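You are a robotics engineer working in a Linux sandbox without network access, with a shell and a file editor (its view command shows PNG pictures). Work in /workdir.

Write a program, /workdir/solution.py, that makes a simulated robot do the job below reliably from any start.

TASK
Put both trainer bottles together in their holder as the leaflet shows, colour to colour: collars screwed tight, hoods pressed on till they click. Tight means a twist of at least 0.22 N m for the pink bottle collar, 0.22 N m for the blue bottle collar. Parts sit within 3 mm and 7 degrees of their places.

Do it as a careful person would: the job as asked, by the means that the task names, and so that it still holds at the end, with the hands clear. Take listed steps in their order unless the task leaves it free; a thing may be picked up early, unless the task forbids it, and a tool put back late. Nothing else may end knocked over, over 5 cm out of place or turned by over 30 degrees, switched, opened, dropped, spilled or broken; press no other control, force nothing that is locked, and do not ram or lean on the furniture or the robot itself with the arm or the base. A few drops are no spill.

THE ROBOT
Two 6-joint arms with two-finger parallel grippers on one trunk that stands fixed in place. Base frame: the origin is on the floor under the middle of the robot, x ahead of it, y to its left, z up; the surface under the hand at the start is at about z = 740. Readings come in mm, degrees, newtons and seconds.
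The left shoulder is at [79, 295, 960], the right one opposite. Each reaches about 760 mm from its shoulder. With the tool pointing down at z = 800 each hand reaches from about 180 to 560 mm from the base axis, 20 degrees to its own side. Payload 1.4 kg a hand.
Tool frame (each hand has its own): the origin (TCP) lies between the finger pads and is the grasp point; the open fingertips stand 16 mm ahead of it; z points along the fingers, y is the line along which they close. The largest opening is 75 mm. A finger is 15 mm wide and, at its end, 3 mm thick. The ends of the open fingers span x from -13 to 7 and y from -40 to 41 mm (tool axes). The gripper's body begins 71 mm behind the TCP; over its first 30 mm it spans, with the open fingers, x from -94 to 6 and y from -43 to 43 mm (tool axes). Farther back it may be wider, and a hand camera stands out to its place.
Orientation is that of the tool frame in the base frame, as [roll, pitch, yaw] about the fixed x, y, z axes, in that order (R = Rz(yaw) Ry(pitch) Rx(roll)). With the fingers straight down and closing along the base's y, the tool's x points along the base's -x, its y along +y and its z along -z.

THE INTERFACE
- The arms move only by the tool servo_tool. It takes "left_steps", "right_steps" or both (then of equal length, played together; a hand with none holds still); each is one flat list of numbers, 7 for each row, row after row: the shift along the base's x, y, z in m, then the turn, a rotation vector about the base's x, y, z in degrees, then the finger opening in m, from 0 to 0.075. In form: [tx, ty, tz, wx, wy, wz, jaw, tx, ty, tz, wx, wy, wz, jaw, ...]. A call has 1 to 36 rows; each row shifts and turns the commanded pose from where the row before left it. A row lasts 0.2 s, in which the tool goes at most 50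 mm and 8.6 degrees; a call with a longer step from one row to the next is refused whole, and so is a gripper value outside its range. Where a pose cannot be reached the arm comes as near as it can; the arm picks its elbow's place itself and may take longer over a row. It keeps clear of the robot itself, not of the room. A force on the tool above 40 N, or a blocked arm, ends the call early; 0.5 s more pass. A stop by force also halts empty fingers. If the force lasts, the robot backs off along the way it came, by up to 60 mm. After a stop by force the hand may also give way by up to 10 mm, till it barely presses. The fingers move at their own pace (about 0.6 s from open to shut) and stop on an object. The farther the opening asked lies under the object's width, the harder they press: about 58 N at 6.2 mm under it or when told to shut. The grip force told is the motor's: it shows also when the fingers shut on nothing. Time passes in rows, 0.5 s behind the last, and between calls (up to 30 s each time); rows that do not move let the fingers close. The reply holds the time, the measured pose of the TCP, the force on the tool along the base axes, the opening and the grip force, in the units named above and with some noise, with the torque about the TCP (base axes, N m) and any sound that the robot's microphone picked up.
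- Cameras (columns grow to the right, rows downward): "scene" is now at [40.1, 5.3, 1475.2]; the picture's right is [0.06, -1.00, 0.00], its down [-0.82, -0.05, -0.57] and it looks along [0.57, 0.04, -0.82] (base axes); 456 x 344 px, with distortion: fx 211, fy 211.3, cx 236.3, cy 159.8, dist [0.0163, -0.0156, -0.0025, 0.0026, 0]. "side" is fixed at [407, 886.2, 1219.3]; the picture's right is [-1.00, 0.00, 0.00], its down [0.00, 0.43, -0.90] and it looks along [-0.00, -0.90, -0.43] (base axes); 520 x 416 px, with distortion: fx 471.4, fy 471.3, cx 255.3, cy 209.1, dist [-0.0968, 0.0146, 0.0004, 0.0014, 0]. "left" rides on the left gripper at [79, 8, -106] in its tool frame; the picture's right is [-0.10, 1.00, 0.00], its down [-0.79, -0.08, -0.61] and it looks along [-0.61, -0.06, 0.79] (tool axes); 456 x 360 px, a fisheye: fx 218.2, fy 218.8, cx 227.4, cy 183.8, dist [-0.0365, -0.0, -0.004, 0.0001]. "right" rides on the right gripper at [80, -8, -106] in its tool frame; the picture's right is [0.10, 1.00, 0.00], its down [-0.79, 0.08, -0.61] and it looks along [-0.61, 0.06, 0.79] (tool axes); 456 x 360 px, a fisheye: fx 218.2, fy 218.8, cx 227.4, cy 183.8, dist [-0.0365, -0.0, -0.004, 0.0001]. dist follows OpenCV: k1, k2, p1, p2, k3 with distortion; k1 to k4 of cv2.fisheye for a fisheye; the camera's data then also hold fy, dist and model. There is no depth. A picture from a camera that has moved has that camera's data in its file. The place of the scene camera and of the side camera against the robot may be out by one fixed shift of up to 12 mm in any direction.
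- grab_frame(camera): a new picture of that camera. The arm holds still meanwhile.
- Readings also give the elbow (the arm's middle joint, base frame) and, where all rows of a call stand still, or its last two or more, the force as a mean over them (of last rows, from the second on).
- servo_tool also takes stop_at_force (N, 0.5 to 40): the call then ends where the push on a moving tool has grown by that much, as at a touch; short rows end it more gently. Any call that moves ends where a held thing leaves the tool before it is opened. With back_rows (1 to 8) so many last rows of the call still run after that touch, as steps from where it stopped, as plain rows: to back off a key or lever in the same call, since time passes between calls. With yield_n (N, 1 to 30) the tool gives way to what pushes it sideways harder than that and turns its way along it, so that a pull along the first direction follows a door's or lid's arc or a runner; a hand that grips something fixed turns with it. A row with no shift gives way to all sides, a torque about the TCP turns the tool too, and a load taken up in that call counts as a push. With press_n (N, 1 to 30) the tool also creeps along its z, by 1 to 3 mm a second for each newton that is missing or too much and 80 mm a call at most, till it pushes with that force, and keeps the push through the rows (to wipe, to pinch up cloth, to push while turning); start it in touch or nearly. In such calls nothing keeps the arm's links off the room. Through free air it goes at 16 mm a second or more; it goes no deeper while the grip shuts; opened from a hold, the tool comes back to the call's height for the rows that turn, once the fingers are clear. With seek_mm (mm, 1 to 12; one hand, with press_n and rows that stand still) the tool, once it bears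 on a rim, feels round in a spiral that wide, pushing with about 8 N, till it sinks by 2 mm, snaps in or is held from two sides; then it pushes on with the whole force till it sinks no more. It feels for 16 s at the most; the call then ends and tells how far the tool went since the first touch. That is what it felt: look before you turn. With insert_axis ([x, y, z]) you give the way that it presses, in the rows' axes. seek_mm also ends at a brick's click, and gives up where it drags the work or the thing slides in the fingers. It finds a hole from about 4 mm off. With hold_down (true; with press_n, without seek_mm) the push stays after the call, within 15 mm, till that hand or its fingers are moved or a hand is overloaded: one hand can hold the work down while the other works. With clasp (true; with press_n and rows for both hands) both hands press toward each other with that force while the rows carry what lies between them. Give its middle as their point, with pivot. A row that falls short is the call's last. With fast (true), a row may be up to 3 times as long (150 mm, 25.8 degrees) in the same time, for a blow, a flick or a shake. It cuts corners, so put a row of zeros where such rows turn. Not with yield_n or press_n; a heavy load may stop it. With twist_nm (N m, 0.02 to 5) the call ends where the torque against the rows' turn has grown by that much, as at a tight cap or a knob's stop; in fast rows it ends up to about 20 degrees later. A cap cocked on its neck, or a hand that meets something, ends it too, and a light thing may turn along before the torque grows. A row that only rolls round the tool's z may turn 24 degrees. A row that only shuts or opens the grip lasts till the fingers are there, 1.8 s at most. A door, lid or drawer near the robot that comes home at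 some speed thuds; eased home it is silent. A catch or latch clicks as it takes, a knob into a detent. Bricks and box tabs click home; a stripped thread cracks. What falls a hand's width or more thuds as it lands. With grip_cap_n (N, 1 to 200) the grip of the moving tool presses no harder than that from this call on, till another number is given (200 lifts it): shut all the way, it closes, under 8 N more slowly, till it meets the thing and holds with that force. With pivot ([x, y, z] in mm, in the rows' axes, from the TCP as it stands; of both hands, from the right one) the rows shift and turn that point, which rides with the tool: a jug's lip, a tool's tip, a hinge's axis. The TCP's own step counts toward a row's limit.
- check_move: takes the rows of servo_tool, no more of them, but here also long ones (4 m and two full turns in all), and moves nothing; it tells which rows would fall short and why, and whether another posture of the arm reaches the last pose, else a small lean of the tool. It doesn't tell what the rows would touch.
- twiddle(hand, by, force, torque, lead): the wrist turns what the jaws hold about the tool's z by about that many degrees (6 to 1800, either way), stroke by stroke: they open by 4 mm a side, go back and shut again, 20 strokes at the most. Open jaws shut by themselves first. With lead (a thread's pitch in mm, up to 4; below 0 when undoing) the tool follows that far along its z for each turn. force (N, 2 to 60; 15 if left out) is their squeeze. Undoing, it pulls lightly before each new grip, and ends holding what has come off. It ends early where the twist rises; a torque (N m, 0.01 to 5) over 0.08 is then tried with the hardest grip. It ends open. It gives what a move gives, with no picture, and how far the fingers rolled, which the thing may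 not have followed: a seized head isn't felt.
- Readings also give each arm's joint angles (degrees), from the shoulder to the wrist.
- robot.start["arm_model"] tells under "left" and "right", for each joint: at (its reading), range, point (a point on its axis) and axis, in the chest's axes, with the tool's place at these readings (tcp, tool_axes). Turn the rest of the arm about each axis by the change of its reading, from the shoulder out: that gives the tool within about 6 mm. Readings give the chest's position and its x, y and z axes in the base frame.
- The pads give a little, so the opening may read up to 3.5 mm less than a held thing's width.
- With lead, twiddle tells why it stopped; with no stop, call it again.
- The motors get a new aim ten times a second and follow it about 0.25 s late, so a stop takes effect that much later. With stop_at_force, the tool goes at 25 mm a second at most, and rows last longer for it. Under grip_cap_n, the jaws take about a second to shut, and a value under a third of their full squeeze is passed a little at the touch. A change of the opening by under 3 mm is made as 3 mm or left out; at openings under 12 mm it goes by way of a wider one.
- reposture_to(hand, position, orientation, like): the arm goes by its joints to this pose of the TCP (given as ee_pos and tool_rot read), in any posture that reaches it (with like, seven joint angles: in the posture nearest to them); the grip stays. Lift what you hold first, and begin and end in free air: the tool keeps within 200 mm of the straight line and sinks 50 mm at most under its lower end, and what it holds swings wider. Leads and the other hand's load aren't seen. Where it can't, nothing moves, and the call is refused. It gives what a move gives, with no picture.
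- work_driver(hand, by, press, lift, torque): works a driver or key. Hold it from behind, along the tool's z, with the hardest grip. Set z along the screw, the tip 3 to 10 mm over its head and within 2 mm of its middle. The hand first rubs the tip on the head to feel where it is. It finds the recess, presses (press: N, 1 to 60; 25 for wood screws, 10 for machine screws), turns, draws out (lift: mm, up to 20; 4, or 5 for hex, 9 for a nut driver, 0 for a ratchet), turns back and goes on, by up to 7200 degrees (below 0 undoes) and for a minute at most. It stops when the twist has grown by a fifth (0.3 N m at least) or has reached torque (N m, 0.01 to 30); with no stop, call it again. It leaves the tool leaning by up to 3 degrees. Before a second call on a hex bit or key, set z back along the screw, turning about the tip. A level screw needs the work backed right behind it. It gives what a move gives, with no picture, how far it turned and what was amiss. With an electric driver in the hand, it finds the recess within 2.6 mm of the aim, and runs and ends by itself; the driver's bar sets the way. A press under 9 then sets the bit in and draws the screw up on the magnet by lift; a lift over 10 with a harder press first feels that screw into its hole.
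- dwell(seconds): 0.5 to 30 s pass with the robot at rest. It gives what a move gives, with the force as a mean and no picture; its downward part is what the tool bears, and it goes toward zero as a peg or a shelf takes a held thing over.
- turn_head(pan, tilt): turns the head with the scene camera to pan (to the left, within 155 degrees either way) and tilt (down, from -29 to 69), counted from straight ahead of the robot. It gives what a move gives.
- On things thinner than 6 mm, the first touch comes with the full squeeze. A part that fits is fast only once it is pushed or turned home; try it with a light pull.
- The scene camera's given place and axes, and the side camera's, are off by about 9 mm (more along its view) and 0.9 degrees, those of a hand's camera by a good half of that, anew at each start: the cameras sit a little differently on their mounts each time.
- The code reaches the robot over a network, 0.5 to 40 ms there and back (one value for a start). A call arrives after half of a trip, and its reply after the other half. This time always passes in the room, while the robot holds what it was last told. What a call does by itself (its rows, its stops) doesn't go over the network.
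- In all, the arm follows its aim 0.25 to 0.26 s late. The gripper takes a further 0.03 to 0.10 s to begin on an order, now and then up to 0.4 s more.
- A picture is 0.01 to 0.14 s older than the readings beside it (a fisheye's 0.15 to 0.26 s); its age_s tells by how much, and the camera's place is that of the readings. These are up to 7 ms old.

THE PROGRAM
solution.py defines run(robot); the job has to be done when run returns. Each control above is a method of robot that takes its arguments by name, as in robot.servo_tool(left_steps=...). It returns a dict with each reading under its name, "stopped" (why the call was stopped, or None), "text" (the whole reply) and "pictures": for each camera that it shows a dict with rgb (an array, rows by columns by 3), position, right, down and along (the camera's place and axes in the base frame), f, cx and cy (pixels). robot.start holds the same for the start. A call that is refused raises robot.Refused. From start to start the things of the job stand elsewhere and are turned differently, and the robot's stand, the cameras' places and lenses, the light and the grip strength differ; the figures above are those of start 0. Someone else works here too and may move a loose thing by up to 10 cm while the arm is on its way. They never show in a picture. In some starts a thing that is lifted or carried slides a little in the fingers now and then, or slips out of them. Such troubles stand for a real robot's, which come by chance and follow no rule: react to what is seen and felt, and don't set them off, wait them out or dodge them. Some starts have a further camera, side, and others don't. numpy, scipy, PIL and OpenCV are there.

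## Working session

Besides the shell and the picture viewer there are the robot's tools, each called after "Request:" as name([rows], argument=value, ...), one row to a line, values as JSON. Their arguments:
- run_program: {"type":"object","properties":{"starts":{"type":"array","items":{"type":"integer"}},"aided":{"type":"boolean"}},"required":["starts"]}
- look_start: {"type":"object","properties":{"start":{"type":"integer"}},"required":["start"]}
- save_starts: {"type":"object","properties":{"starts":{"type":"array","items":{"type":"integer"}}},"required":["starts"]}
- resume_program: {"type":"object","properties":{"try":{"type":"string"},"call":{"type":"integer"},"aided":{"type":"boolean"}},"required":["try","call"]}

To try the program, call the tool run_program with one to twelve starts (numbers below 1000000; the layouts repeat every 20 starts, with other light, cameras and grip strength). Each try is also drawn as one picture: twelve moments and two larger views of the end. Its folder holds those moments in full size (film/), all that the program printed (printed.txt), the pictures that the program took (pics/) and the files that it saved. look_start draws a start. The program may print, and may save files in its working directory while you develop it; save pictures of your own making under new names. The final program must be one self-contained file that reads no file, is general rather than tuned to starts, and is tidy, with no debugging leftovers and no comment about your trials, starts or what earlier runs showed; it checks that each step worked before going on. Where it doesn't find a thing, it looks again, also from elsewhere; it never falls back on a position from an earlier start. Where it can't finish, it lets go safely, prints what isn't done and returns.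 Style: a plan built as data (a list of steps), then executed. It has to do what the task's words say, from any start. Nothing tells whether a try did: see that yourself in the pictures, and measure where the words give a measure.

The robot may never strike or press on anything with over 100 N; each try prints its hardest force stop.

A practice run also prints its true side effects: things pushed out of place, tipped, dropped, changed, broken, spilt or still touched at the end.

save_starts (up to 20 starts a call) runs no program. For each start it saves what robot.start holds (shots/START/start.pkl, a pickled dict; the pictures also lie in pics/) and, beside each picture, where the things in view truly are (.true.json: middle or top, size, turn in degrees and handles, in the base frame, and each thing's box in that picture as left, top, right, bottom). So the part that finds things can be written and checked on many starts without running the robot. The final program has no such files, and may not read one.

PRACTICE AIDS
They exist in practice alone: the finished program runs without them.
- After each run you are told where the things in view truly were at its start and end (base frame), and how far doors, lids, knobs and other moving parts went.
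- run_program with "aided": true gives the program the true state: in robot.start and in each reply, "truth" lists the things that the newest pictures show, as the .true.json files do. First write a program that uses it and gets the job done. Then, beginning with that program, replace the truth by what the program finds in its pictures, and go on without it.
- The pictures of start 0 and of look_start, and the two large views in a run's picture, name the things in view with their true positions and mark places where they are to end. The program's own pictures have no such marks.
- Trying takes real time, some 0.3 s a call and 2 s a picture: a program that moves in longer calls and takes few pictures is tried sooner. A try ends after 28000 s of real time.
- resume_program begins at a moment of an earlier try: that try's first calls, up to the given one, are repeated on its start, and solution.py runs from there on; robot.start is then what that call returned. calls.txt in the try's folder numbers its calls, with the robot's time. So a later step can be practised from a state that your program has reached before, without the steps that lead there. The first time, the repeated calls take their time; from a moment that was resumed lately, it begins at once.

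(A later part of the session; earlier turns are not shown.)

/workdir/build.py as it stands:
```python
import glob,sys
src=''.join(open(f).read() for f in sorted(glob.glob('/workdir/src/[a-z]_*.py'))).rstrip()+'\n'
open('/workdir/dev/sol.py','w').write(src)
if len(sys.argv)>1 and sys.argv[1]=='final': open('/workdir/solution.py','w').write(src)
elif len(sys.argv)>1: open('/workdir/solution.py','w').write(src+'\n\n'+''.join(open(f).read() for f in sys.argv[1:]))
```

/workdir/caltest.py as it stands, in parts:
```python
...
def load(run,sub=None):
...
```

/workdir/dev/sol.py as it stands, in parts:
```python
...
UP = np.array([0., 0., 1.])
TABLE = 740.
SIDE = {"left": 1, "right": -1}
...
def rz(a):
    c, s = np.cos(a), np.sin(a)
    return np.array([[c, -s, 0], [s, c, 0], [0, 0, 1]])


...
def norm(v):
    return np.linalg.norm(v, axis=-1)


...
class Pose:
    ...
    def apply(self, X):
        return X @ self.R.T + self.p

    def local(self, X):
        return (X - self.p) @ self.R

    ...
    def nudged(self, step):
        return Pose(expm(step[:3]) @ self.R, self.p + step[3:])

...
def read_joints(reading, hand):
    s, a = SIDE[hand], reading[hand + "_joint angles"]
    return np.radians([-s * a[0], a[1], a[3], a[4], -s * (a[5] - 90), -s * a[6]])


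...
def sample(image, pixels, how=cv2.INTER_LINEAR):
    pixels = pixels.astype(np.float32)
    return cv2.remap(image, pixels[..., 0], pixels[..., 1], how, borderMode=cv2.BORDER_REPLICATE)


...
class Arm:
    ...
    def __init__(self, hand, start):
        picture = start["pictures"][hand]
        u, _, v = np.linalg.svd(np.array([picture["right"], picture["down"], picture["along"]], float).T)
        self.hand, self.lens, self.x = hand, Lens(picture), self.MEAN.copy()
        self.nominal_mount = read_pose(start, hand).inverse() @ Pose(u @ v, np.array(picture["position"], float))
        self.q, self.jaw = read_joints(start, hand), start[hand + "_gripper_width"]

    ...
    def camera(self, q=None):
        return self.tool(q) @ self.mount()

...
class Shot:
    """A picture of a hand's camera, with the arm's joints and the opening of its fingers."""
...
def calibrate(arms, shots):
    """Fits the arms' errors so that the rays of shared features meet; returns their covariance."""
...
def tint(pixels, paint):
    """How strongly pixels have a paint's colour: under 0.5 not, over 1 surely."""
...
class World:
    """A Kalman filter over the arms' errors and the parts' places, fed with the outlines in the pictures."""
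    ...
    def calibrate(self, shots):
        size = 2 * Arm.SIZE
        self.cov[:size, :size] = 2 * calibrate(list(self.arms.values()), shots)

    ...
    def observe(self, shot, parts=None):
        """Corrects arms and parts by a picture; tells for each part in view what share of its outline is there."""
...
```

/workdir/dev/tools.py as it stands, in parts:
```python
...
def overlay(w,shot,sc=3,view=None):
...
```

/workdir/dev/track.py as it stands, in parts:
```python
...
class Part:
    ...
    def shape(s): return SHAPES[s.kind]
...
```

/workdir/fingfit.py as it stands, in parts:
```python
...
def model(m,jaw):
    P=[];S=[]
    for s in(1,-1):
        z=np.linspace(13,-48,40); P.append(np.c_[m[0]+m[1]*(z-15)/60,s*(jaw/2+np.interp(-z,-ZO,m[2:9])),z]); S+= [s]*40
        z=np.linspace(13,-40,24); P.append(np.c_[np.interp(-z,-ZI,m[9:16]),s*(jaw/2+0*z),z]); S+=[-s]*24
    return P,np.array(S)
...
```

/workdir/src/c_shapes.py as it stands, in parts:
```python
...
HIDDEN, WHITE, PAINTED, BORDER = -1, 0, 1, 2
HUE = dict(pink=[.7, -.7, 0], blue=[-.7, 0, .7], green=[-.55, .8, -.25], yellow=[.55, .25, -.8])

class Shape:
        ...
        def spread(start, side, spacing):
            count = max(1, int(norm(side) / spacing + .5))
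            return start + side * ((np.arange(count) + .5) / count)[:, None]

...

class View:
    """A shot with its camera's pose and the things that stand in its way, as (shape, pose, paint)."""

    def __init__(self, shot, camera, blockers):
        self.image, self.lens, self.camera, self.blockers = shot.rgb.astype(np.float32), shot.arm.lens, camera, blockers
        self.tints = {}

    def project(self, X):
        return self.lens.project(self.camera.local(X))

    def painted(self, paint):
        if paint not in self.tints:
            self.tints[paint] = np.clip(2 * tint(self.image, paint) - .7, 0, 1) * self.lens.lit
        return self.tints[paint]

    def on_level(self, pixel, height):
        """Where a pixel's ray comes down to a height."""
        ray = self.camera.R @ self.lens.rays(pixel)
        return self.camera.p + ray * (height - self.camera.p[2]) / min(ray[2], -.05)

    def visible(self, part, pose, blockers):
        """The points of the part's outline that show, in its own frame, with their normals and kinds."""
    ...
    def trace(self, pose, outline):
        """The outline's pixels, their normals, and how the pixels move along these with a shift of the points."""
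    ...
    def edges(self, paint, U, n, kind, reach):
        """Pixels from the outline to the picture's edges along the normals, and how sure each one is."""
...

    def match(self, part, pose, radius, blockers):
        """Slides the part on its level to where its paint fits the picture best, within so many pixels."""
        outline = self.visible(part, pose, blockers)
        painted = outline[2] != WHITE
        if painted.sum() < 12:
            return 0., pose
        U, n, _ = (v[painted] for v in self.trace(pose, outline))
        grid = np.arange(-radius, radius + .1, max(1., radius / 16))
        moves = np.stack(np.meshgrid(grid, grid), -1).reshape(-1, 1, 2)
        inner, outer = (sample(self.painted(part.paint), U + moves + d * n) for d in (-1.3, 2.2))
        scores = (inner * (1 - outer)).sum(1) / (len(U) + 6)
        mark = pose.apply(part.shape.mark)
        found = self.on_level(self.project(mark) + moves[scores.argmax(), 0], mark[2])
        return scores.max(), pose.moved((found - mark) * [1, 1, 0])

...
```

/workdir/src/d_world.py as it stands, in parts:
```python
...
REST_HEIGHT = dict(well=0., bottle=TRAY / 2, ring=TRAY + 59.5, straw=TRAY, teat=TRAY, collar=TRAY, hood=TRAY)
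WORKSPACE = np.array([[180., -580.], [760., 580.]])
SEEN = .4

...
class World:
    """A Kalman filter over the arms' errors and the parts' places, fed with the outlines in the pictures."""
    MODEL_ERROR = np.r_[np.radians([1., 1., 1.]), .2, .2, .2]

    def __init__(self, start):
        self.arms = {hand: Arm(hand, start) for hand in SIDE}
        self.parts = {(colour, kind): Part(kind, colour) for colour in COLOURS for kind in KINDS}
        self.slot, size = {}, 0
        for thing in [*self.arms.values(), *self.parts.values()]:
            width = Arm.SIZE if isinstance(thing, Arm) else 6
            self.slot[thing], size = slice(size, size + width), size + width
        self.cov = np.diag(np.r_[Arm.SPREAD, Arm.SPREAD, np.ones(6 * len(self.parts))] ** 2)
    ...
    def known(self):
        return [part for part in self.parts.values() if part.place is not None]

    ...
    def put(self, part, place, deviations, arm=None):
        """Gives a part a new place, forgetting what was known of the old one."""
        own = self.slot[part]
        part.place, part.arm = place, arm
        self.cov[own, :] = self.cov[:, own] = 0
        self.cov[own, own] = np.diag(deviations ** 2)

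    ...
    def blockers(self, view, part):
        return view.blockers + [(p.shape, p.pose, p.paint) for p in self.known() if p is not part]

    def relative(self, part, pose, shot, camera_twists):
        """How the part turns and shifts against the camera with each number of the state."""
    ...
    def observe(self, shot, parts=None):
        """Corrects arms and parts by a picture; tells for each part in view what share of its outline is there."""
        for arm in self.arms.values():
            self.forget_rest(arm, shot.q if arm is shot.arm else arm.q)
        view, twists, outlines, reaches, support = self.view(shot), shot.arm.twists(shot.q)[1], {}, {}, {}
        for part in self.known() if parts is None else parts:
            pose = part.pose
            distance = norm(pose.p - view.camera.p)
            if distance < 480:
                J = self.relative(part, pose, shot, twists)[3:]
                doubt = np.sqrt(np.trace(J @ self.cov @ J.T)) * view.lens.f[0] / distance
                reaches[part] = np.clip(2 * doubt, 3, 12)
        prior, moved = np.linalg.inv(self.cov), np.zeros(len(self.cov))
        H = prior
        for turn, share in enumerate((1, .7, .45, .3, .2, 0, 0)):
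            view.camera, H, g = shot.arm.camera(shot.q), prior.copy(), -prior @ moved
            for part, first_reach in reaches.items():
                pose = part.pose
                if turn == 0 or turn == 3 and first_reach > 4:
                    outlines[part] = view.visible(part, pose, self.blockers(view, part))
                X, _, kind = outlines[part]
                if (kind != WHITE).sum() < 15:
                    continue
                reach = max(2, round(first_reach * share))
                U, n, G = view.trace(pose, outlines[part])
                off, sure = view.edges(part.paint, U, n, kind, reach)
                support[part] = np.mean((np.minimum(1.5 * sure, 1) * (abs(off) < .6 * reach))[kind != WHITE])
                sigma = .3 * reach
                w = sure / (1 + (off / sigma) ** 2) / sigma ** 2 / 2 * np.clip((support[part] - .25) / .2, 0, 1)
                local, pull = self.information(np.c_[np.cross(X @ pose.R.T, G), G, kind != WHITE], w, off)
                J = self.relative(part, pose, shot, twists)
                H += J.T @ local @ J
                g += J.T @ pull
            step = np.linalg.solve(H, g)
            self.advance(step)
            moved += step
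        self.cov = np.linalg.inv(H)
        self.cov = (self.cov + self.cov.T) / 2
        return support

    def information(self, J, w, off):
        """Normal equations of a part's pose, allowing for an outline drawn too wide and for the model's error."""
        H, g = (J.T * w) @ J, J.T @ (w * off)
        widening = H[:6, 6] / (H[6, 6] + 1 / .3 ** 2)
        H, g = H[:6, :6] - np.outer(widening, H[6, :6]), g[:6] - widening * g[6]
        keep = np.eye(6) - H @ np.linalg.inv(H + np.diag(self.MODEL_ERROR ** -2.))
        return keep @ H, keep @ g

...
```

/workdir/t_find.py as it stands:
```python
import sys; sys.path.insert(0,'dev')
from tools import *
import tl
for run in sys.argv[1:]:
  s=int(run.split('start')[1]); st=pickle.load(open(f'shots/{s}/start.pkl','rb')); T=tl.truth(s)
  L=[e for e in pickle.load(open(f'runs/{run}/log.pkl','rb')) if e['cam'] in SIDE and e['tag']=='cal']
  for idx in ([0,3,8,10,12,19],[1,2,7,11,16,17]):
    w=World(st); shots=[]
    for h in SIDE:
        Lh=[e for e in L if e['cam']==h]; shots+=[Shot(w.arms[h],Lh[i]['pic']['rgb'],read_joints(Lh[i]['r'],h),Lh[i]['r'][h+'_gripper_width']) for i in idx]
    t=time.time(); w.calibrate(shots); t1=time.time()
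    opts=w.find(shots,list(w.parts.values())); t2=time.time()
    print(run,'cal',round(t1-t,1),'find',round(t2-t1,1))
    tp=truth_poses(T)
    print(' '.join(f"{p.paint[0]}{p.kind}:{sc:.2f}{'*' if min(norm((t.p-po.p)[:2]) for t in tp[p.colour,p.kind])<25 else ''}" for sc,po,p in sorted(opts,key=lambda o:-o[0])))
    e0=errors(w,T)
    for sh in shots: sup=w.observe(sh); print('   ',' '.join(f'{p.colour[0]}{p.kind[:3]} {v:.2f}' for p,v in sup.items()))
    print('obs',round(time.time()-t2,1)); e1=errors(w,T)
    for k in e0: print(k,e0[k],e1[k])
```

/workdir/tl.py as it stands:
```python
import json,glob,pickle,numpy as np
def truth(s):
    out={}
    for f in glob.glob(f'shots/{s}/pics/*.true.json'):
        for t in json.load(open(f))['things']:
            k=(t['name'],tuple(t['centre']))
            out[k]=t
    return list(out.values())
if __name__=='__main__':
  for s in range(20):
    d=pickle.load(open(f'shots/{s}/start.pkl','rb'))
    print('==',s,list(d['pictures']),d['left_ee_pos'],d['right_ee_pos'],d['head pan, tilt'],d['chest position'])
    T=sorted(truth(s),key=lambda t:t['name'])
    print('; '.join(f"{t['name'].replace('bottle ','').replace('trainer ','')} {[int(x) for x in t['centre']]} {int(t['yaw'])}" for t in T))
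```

```bash
cd /workdir/src
python3 - <<'E'
s=open('c_shapes.py').read()
a=s.index("    def match(self, part, pose, radius, blockers):")
s=s[:a]+'''    def measure(self, part, pose, outline, reach):
        """The share of the outline that the picture bears out, and normal equations for the part's turn and shift.

        They allow for an outline that is drawn a little too wide, and for the error of the part's model.
        """
        X, _, kind = outline
        U, n, G = self.trace(pose, outline)
        off, sure = self.edges(part.paint, U, n, kind, reach)
        support = np.mean((np.minimum(1.5 * sure, 1) * (abs(off) < .6 * reach))[kind != WHITE])
        w = sure / (off ** 2 + (.3 * reach) ** 2) / 2 * np.clip((support - .25) / .2, 0, 1)
        J = np.c_[np.cross(X @ pose.R.T, G), G, kind != WHITE]
        H, g = (J.T * w) @ J, J.T @ (w * off)
        widening = H[:6, 6] / (H[6, 6] + 1 / .3 ** 2)
        H, g = H[:6, :6] - np.outer(widening, H[6, :6]), g[:6] - widening * g[6]
        keep = np.eye(6) - H @ np.linalg.inv(H + np.diag(MODEL_ERROR ** -2.))
        return support, keep @ H, keep @ g

    def match(self, part, pose, radius):
        """Slides the part on its level to where its paint fits the picture best, within so many pixels."""
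        outline = self.visible(part, pose, [])
        if not enough(outline):
            return 0., pose
        U, n, _ = (v[outline[2] != WHITE] for v in self.trace(pose, outline))
        grid = np.arange(-radius, radius + .1, max(1., radius / 14))
        moves = np.stack(np.meshgrid(grid, grid), -1).reshape(-1, 1, 2)
        inner, outer = (sample(self.painted(part.paint), U + moves + d * n) for d in (-1.3, 2.2))
        scores = (inner * (1 - outer)).mean(1)
        mark = pose.apply(part.shape.mark)
        found = self.on_level(self.project(mark) + moves[scores.argmax(), 0], mark[2])
        return scores.max(), pose.moved((found - mark) * [1, 1, 0])

    def patches(self, paint, known):
        """Middles and radii (pixels) of the patches of a paint that none of the known parts accounts for."""
        mask = (self.painted(paint) > .6).astype(np.uint8)
        for part in known:
            if part.paint == paint:
                X, N, kind = part.shape.outline(part.pose.local(self.camera.p), 5.)
                hull = cv2.convexHull(self.project(part.pose.apply((X + 3 * N)[kind != WHITE])).astype(np.int32))
                cv2.fillConvexPoly(mask, hull, 0)
        _, _, boxes, middles = cv2.connectedComponentsWithStats(mask)
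        return [(middle, max(box[2:4]) / 2) for box, middle in zip(boxes[1:], middles[1:]) if box[4] > 40]


'''
s=s.replace('''HUE = dict(''','''MODEL_ERROR = np.r_[np.radians([1., 1., 1.]), .2, .2, .2]
HUE = dict(''')
s=s.replace('''class View:''','''def enough(outline):
    return (outline[2] != WHITE).sum() >= 15


class View:''')
open('c_shapes.py','w').write(s)
s=open('d_world.py').read()
s=s.replace('''    MODEL_ERROR = np.r_[np.radians([1., 1., 1.]), .2, .2, .2]
''','')
a=s.index("                X, _, kind = outlines[part]"); b=s.index("            step = np.linalg.solve(H, g)")
s=s[:a]+'''                if enough(outlines[part]):
                    support[part], local, pull = view.measure(part, pose, outlines[part], max(2, round(first_reach * share)))
                    J = self.relative(part, pose, shot, twists)
                    H += J.T @ local @ J
                    g += J.T @ pull
'''+s[b:]
a=s.index("    def information(self")
s=s[:a]+'''    def fit(self, views, part, pose, deviations):
        """Fits a guess to the nearest views that show it; returns the share of its outline that is there, and the pose."""
        outlines = {}
        for view in sorted(views, key=lambda v: norm(v.camera.p - pose.p)):
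            if len(outlines) < 5 and norm(view.camera.p - pose.p) < SIGHT:
                outline = view.visible(part, pose, self.blockers(view, part))
                if enough(outline):
                    outlines[view] = outline
        prior, moved, shares = np.diag(deviations ** -2.), np.zeros(6), [0.]
        for reach in (9, 7, 5, 3, 2, 2) if outlines else ():
            shares, Hs, gs = zip(*(view.measure(part, pose, outline, reach) for view, outline in outlines.items()))
            step = np.linalg.solve(prior + sum(Hs), sum(gs) - prior @ moved)
            pose, moved = pose.nudged(step), moved + step
        counts = [(outline[2] != WHITE).sum() for outline in outlines.values()] or [0]
        return np.dot(shares, counts) / (sum(counts) + 12), pose

    def guesses(self, view, middle, radius, parts, poses_of):
        """The parts' best places for a patch of their paint, the likeliest first."""
        found = []
        for part in {p.kind: p for p in parts[::-1]}.values():
            matches = [(0., None)]
            for pose in poses_of(part):
                mark = pose.apply(part.shape.mark)
                spot = view.on_level(middle, mark[2])
                distance = norm(spot - view.camera.p)
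                inside = (spot[:2] > WORKSPACE[0]).all() and (spot[:2] < WORKSPACE[1]).all()
                if inside and distance < SIGHT and 10 < radius * distance / view.lens.f[0] < 110:
                    matches.append(view.match(part, pose.moved(spot - mark), radius))
            score, pose = max(matches, key=lambda m: m[0])
            if score > .3:
                found.append((score, part, view.match(part, pose, 4)[1]))
        return sorted(found, key=lambda f: -f[0])[:3]

    def find(self, shots, parts, poses_of, doubt):
        """Looks for parts in the shots and gives those that it finds their places; doubt is the cameras' error in mm."""
        views, options = [self.view(shot) for shot in shots], []
        for part in parts:
            part.place = part.arm = None

        def accept(least):
            for share, like, pose, rest in sorted(options, key=lambda option: -option[0]):
                wanted = [p for p in parts if p.place is None and (p.kind, p.paint) == (like.kind, like.paint)]
                middle = pose.apply(like.shape.mark)
                if wanted and share > least and all(norm(p.pose.apply(p.shape.mark) - middle) > 25 for p in self.known()):
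                    self.put(wanted[0], Pose(pose.R, np.r_[pose.p[:2], rest]), spread(1, 8, 8, 2 if like.kind == "bottle" else .7))

        for view, paint in itertools.product(views, HUE):
            for middle, radius in view.patches(paint, self.known()):
                missing = [p for p in parts if p.place is None and p.paint == paint]
                for _, part, pose in self.guesses(view, middle, radius, missing, poses_of):
                    share, fitted = self.fit(views, part, pose, spread(1.5, 15, 15, doubt))
                    options.append((share - (fitted.p - pose.p)[2] ** 2 / (8 * doubt) ** 2, part, fitted, pose.p[2]))
                accept(.72)
        accept(.55)
        return options


def standing(part):
    """The poses of a part as it is laid out."""
    yaws = np.arange(0, 180, 22.5) if part.kind == "ring" else [0]
    return [Pose(rz(np.radians(yaw)), UP * (TABLE + REST_HEIGHT[part.kind])) for yaw in yaws]


'''
s=s.replace("if distance < 480:","if distance < SIGHT:").replace("SEEN = .4","SIGHT = 480.")
open('d_world.py','w').write(s)
E
cd ..; python3 build.py; sed -i 's/opts=w.find(shots,list(w.parts.values()))/opts=w.find(shots,list(w.parts.values()),standing,8)/; s/for sc,po,p in sorted/for sc,p,po,_ in sorted/; s/^    for sh in shots: sup=w.observe(sh); .*/    for sh in shots: sup=w.observe(sh)/; s/^    for k in e0: print.*/    print(len(e1),np.array(list(e1.values())).T)/' t_find.py; OMP_NUM_THREADS=1 python3 t_find.py 004_start1 004_start9
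```

```text
004_start1 cal 1.2 find 6.5
yteat:0.87* bring:0.83* pcollar:0.82* bwell:0.82* gstraw:0.81* gstraw:0.81* pwell:0.81* yteat:0.80* phood:0.79* pring:0.78* bcollar:0.76* bbottle:0.70* pbottle:0.69* pbottle:0.69* pbottle:0.69* pbottle:0.68* bbottle:0.66* bbottle:0.65* bbottle:0.65* bcollar:0.62 bhood:0.60* bhood:0.60* bhood:0.58* bhood:0.58* bhood:0.56* pcollar:0.55 bhood:0.55 bbottle:0.54* pbottle:0.48 gstraw:0.47* bhood:0.29 bcollar:0.27 bbottle:0.24 bbottle:0.23 bhood:0.23 bring:0.22 pbottle:0.21* bhood:0.21 bhood:0.21 bhood:0.20 bhood:0.18 bhood:0.17 bbottle:0.16 pbottle:0.14 pring:0.12 bhood:0.12 bhood:0.12 pbottle:0.11 bhood:0.11 bbottle:0.10 bbottle:0.10 bbottle:0.10 pbottle:0.10 bring:0.09 bhood:0.09 bbottle:0.09 bbottle:0.09 bring:0.08 bbottle:0.08 bbottle:0.07 pbottle:0.07 bring:0.07 bbottle:0.07 bbottle:0.06 bhood:0.06 bbottle:0.06 bring:0.06* bbottle:0.05 bhood:0.05 bbottle:0.05 pbottle:0.05 bbottle:0.05 pbottle:0.05 bbottle:0.03 bhood:0.03 bhood:0.01 bcollar:0.00
obs 1.0
14 [[ -2.1   3.    0.8   1.3   0.4   0.    0.9  -3.   -5.7  -7.6  -9.6  -7.1  -5.8  -9.9]
 [ -8.   -9.5  -9.5  -8.4  -7.7  -6.7  -7.8  -8.8  -8.9 -10.7  -8.5  -9.6  -8.6  -8.4]
 [  0.5  -2.2  -0.1  -0.6   0.3   1.2  -0.1   0.2   0.2  -0.   -0.5  -0.    0.8  -0.1]
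 [  0.7   0.   -0.3   0.8   2.2   0.2   0.3   0.5   0.7  -0.9   0.5   1.3   0.3   3. ]]
004_start1 cal 1.1 find 7.0
pcollar:0.89* gstraw:0.85* yteat:0.84* yteat:0.82* gstraw:0.82* yteat:0.81* pwell:0.81* bring:0.80* pring:0.80* bcollar:0.80* phood:0.80* pbottle:0.79* bwell:0.79* bhood:0.68 bhood:0.63* bbottle:0.61* bbottle:0.60* bbottle:0.60* bbottle:0.60* bring:0.59* bbottle:0.58* bhood:0.57* bbottle:0.56* pcollar:0.51 bbottle:0.50* bhood:0.43 bcollar:0.43 bcollar:0.39 bhood:0.38 bhood:0.36 bhood:0.35* bhood:0.34 bhood:0.32 bcollar:0.32 bhood:0.31 bhood:0.29* bhood:0.28 bbottle:0.26 bcollar:0.24 bcollar:0.23* bcollar:0.23 bhood:0.23 pbottle:0.22 bhood:0.22 yteat:0.22* bhood:0.21 bhood:0.21 bhood:0.20 bhood:0.19 bhood:0.19 bhood:0.17 bhood:0.16* gstraw:0.15 bbottle:0.13 bring:0.13* bring:0.12 bring:0.11 bbottle:0.10 bhood:0.10 pring:0.09 yteat:0.09 bbottle:0.08 bbottle:0.08 bbottle:0.07 bring:0.07 bbottle:0.06 bhood:0.05 bhood:0.05 pbottle:0.05 yteat:0.05 yteat:0.04 bring:0.04 bhood:0.03 yteat:0.03* bhood:0.03 pbottle:0.03 bbottle:0.03 bring:0.03 bring:0.03 bcollar:0.03 bbottle:0.02* bring:0.02 bhood:0.01 bbottle:0.01 yteat:0.01 bbottle:0.01 bhood:0.01 bhood:0.00 bbottle:0.00 bhood:0.00 gstraw:0.00 bbottle:0.00 bbottle:0.00 bbottle:0.00 bbottle:0.00 bbottle:0.00
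obs 1.0
14 [[ -1.8   2.7   2.7   2.6   1.7   1.2   3.   -3.3  -6.3  -8.  -10.5  -7.7  -6.4  -9.3]
 [ -8.2  -8.8  -9.6  -8.3  -7.9  -7.   -5.9  -9.7  -9.3 -11.2  -9.1  -9.9  -8.8  -8.2]
 [  0.8  -1.3  -0.2  -0.2  -0.1   0.9  -0.4   0.4  -0.2  -0.1  -0.4  -0.2   1.1  -0. ]
 [  0.6   0.4  -0.6   1.2   1.8   0.2   2.2   0.9   0.4  -0.7   1.3   0.9   0.6   1.7]]
004_start9 cal 1.1 find 3.8
bwell:0.87* yteat:0.86* phood:0.85* bhood:0.83* pbottle:0.82* bcollar:0.80* gstraw:0.79* pwell:0.79* yteat:0.78* bbottle:0.78* pcollar:0.78* pring:0.77* gstraw:0.74* bring:0.73* pwell:0.68* pwell:0.68* pwell:0.67* pwell:0.67* bbottle:0.67* pcollar:0.57 pbottle:0.46 bhood:0.37 bcollar:0.36 bcollar:0.35 bhood:0.33 pwell:0.33 bbottle:0.31 bhood:0.31 bhood:0.29 pwell:0.27 yteat:0.27 bbottle:0.22 pwell:0.21 pwell:0.19 bhood:0.18 bring:0.16 bbottle:0.15 bbottle:0.15 bring:0.14 bbottle:0.13 pbottle:0.12 bring:0.11 pbottle:0.10 bbottle:0.10 pbottle:0.09 pring:0.07 bbottle:0.07 yteat:0.07 bbottle:0.06 bbottle:0.05 gstraw:0.02 yteat:0.01 yteat:0.01
obs 1.0
14 [[12.6 12.9  9.8 10.5 11.2 11.2  9.7 12.  13.2 12.5 13.1 13.  12.3 11.6]
 [ 4.   6.6  4.8  4.5  5.1  5.6  4.4  4.6  5.4  4.1  2.9  3.3  4.3  4.3]
 [ 0.4  0.1  0.1 -0.4  0.1  0.8 -0.1  0.3  0.6  0.2 -0.5  0.   0.8 -0.3]
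 [ 0.7  1.2  0.1  0.3  1.6  0.2  1.5  0.1  0.7  0.7  0.3  1.1  0.3  0.9]]
004_start9 cal 1.1 find 3.2
yteat:0.91* bwell:0.90* phood:0.90* yteat:0.90* gstraw:0.87* bcollar:0.83* pring:0.82* pbottle:0.81* pwell:0.79* bbottle:0.79* gstraw:0.78* bring:0.77* bhood:0.75* pcollar:0.71* pcollar:0.71* pcollar:0.71* pcollar:0.71* pcollar:0.70* pcollar:0.70* bbottle:0.67* bhood:0.59 pcollar:0.55 pbottle:0.41 pcollar:0.40 bhood:0.34 pcollar:0.30 pcollar:0.29 pcollar:0.25 pcollar:0.24 bcollar:0.21 bbottle:0.20 pcollar:0.19 gstraw:0.15 bbottle:0.12 pcollar:0.12 bring:0.10 bbottle:0.10 pbottle:0.08 bbottle:0.08 bbottle:0.07 bbottle:0.04 bbottle:0.03
obs 1.0
14 [[ 9.3 11.9  8.2  8.9  9.2  9.1  9.5  9.  11.2  9.7 10.5 10.1  9.5  9. ]
 [ 4.4  5.6  4.3  4.8  4.6  5.1  4.9  4.3  4.4  4.4  3.3  3.7  4.4  4.4]
 [ 0.6 -1.3  0.1 -0.2  0.4  0.6 -0.4  0.1 -0.2 -0.  -0.5 -0.1  1.  -0. ]
 [ 0.4  0.8  0.5  0.2  2.3  0.2  0.6  0.5  0.5  0.7  0.4  0.8  0.2  1.3]]
```

```bash
cd /workdir; cat > t_ov.py <<'E'
import sys; sys.path.insert(0,'dev')
from tools import *
import tl
ims=[]
for run in ('004_start1','004_start9'):
  s=int(run.split('start')[1]); st=pickle.load(open(f'shots/{s}/start.pkl','rb')); T=tl.truth(s)
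  L=[e for e in pickle.load(open(f'runs/{run}/log.pkl','rb')) if e['cam'] in SIDE and e['tag']=='cal']
  w=World(st); shots=[]
  for h in SIDE:
        Lh=[e for e in L if e['cam']==h]; shots+=[Shot(w.arms[h],Lh[i]['pic']['rgb'],read_joints(Lh[i]['r'],h),Lh[i]['r'][h+'_gripper_width']) for i in [0,3,8,10,12,19]]
  w.calibrate(shots); w.find(shots,list(w.parts.values()),standing,8)
  for sh in shots: w.observe(sh)
  for key in (('blue','hood'),('blue','bottle'),('pink','hood')):
    p=w.parts[key]; n=0
    for sh in shots:
        sup=w.observe(sh); v=w.view(sh)
        if p in sup and n<4 and norm(v.camera.p-p.pose.p)<330:
            n+=1; u=v.project(p.pose.apply(p.shape.middle)); im=overlay(w,sh,5)[::-1,::-1]; c=np.clip((u*5).astype(int),190,[456*5-190,360*5-190]); im=im[c[1]-190:c[1]+190,c[0]-190:c[0]+190][::-1,::-1].copy(); cv2.putText(im,f'{sup[p]:.2f}',(5,20),0,.7,(0,0,255),2); ims.append(im)
grid(ims,5)
E
OMP_NUM_THREADS=1 python3 t_ov.py
```

```text
(no output)
```

View /workdir/v/a.png

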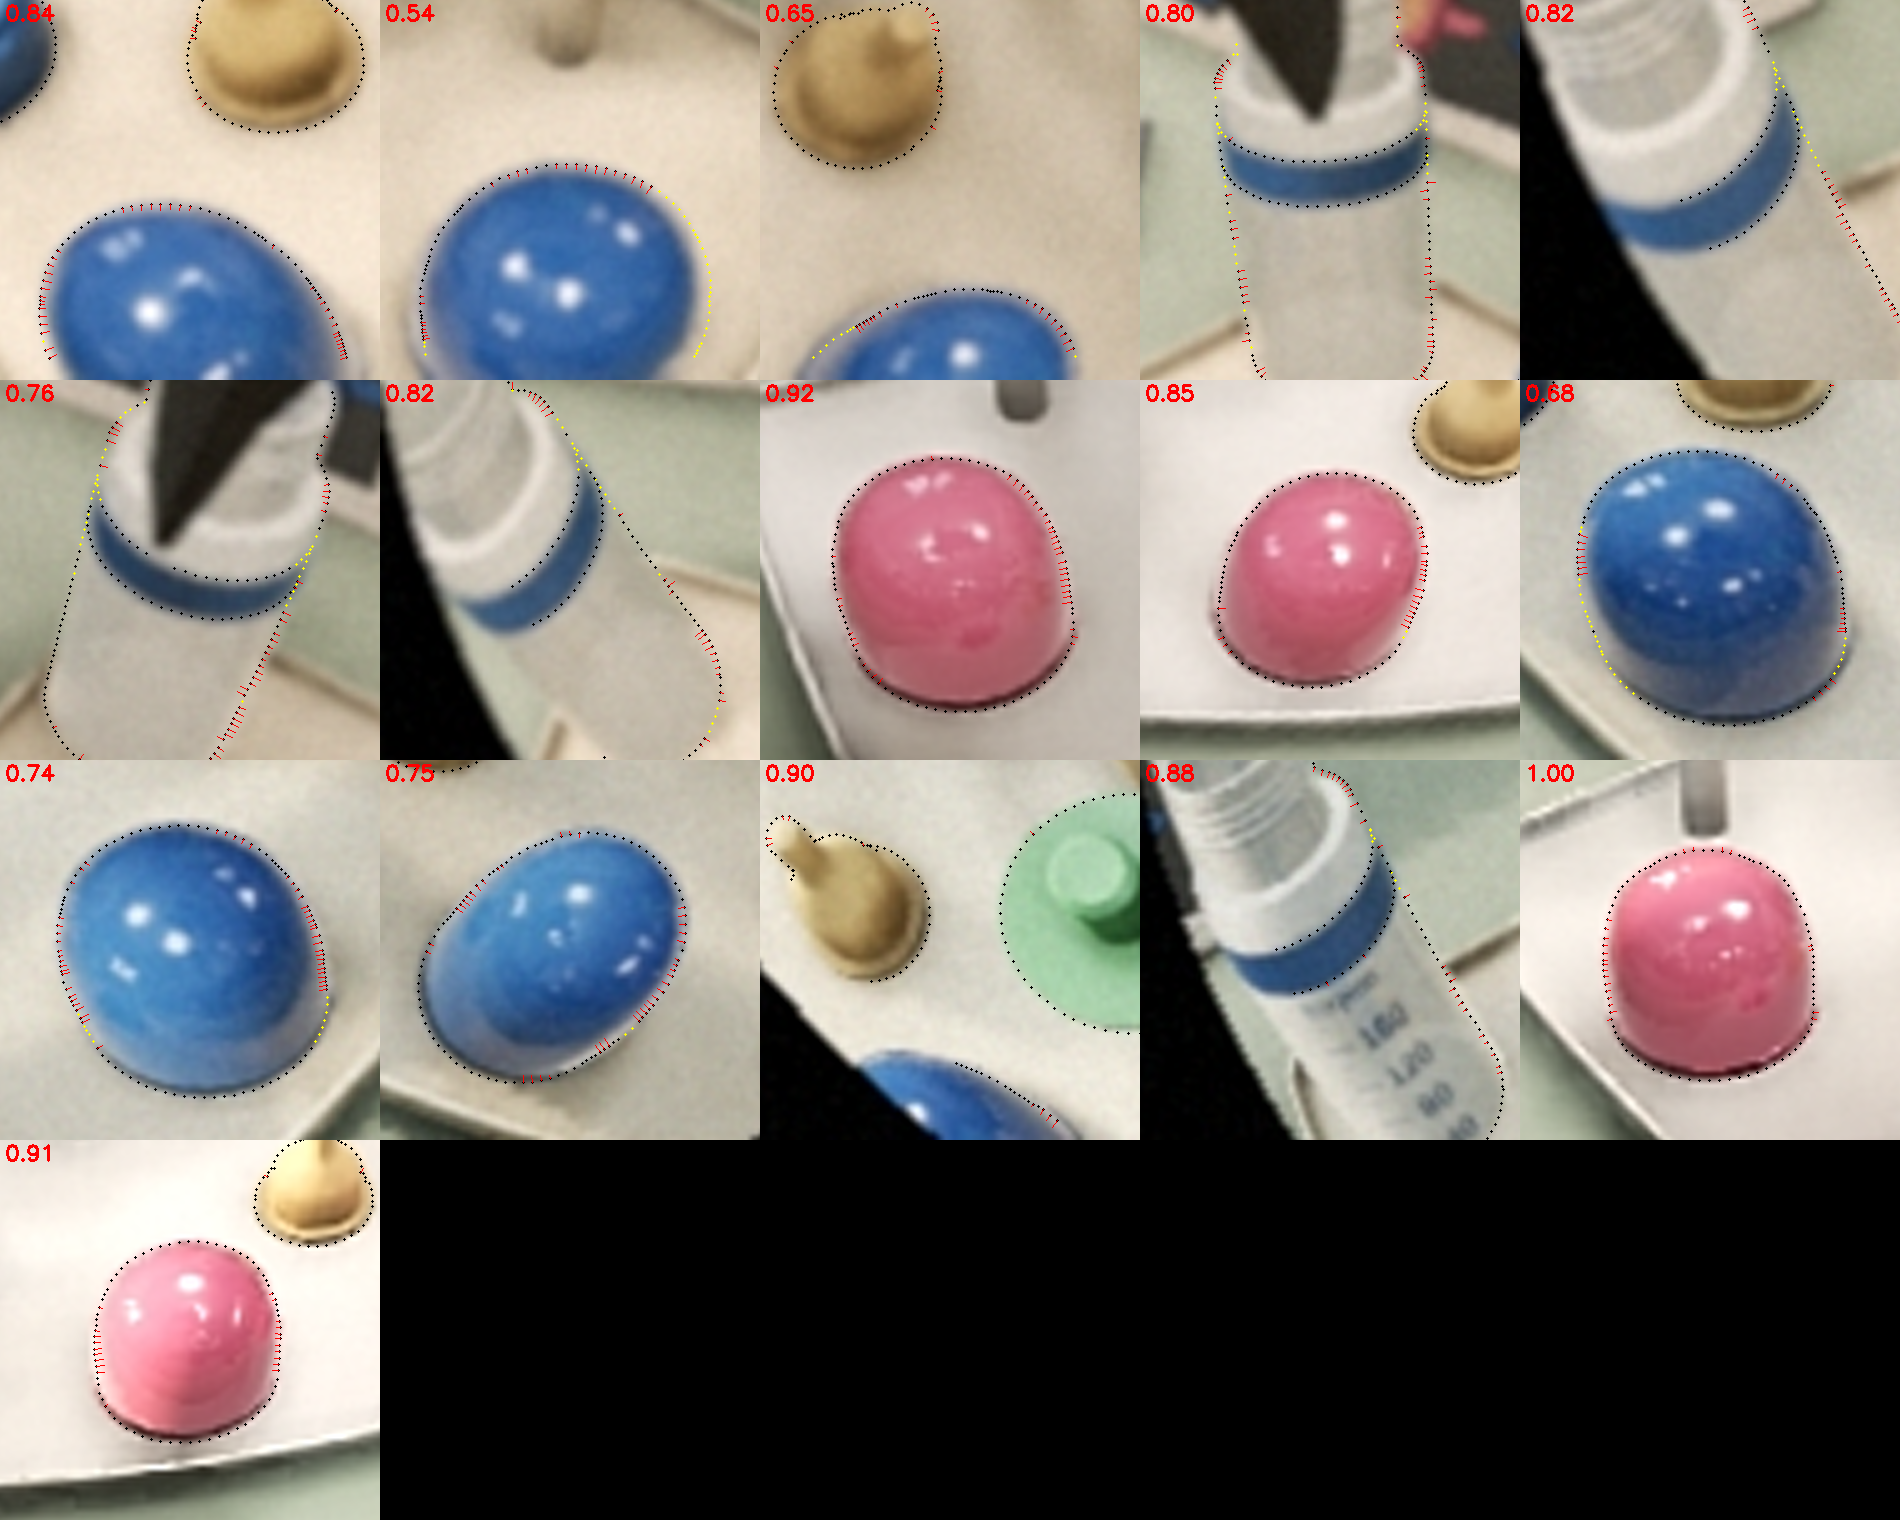

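```bash
cd /workdir; cat > t_wb.py <<'E'
import sys; sys.path.insert(0,'dev')
from tools import *
ims=[]
for s in range(20):
    st=pickle.load(open(f'shots/{s}/start.pkl','rb'))
    for h in SIDE:
        rgb=st['pictures'][h]['rgb'].astype(np.float32); px=rgb.reshape(-1,3); px=px[px.max(1)<250]; v=px.min(1); m=px[v>np.percentile(v,90)].mean(0); g=m.mean()/m
        im=rgb*g; out=im.mean(2,keepdims=True).repeat(3,2)*.6
        for p,c in (('pink',(255,0,255)),('blue',(0,100,255)),('green',(0,255,0)),('yellow',(255,255,0))):
            a=np.clip(2*tint(im,p)-.7,0,1)[...,None]; out=out*(1-a)+a*np.array(c)
        o=out[:250,70:386,::-1][::-1,::-1].astype(np.uint8).copy(); cv2.putText(o,f'{s}{h[0]} {g[0]:.2f} {g[1]:.2f} {g[2]:.2f}',(3,14),0,.5,(255,255,255),1); ims.append(o)
grid(ims,6)
E
python3 t_wb.py
```

```text
(no output)
```

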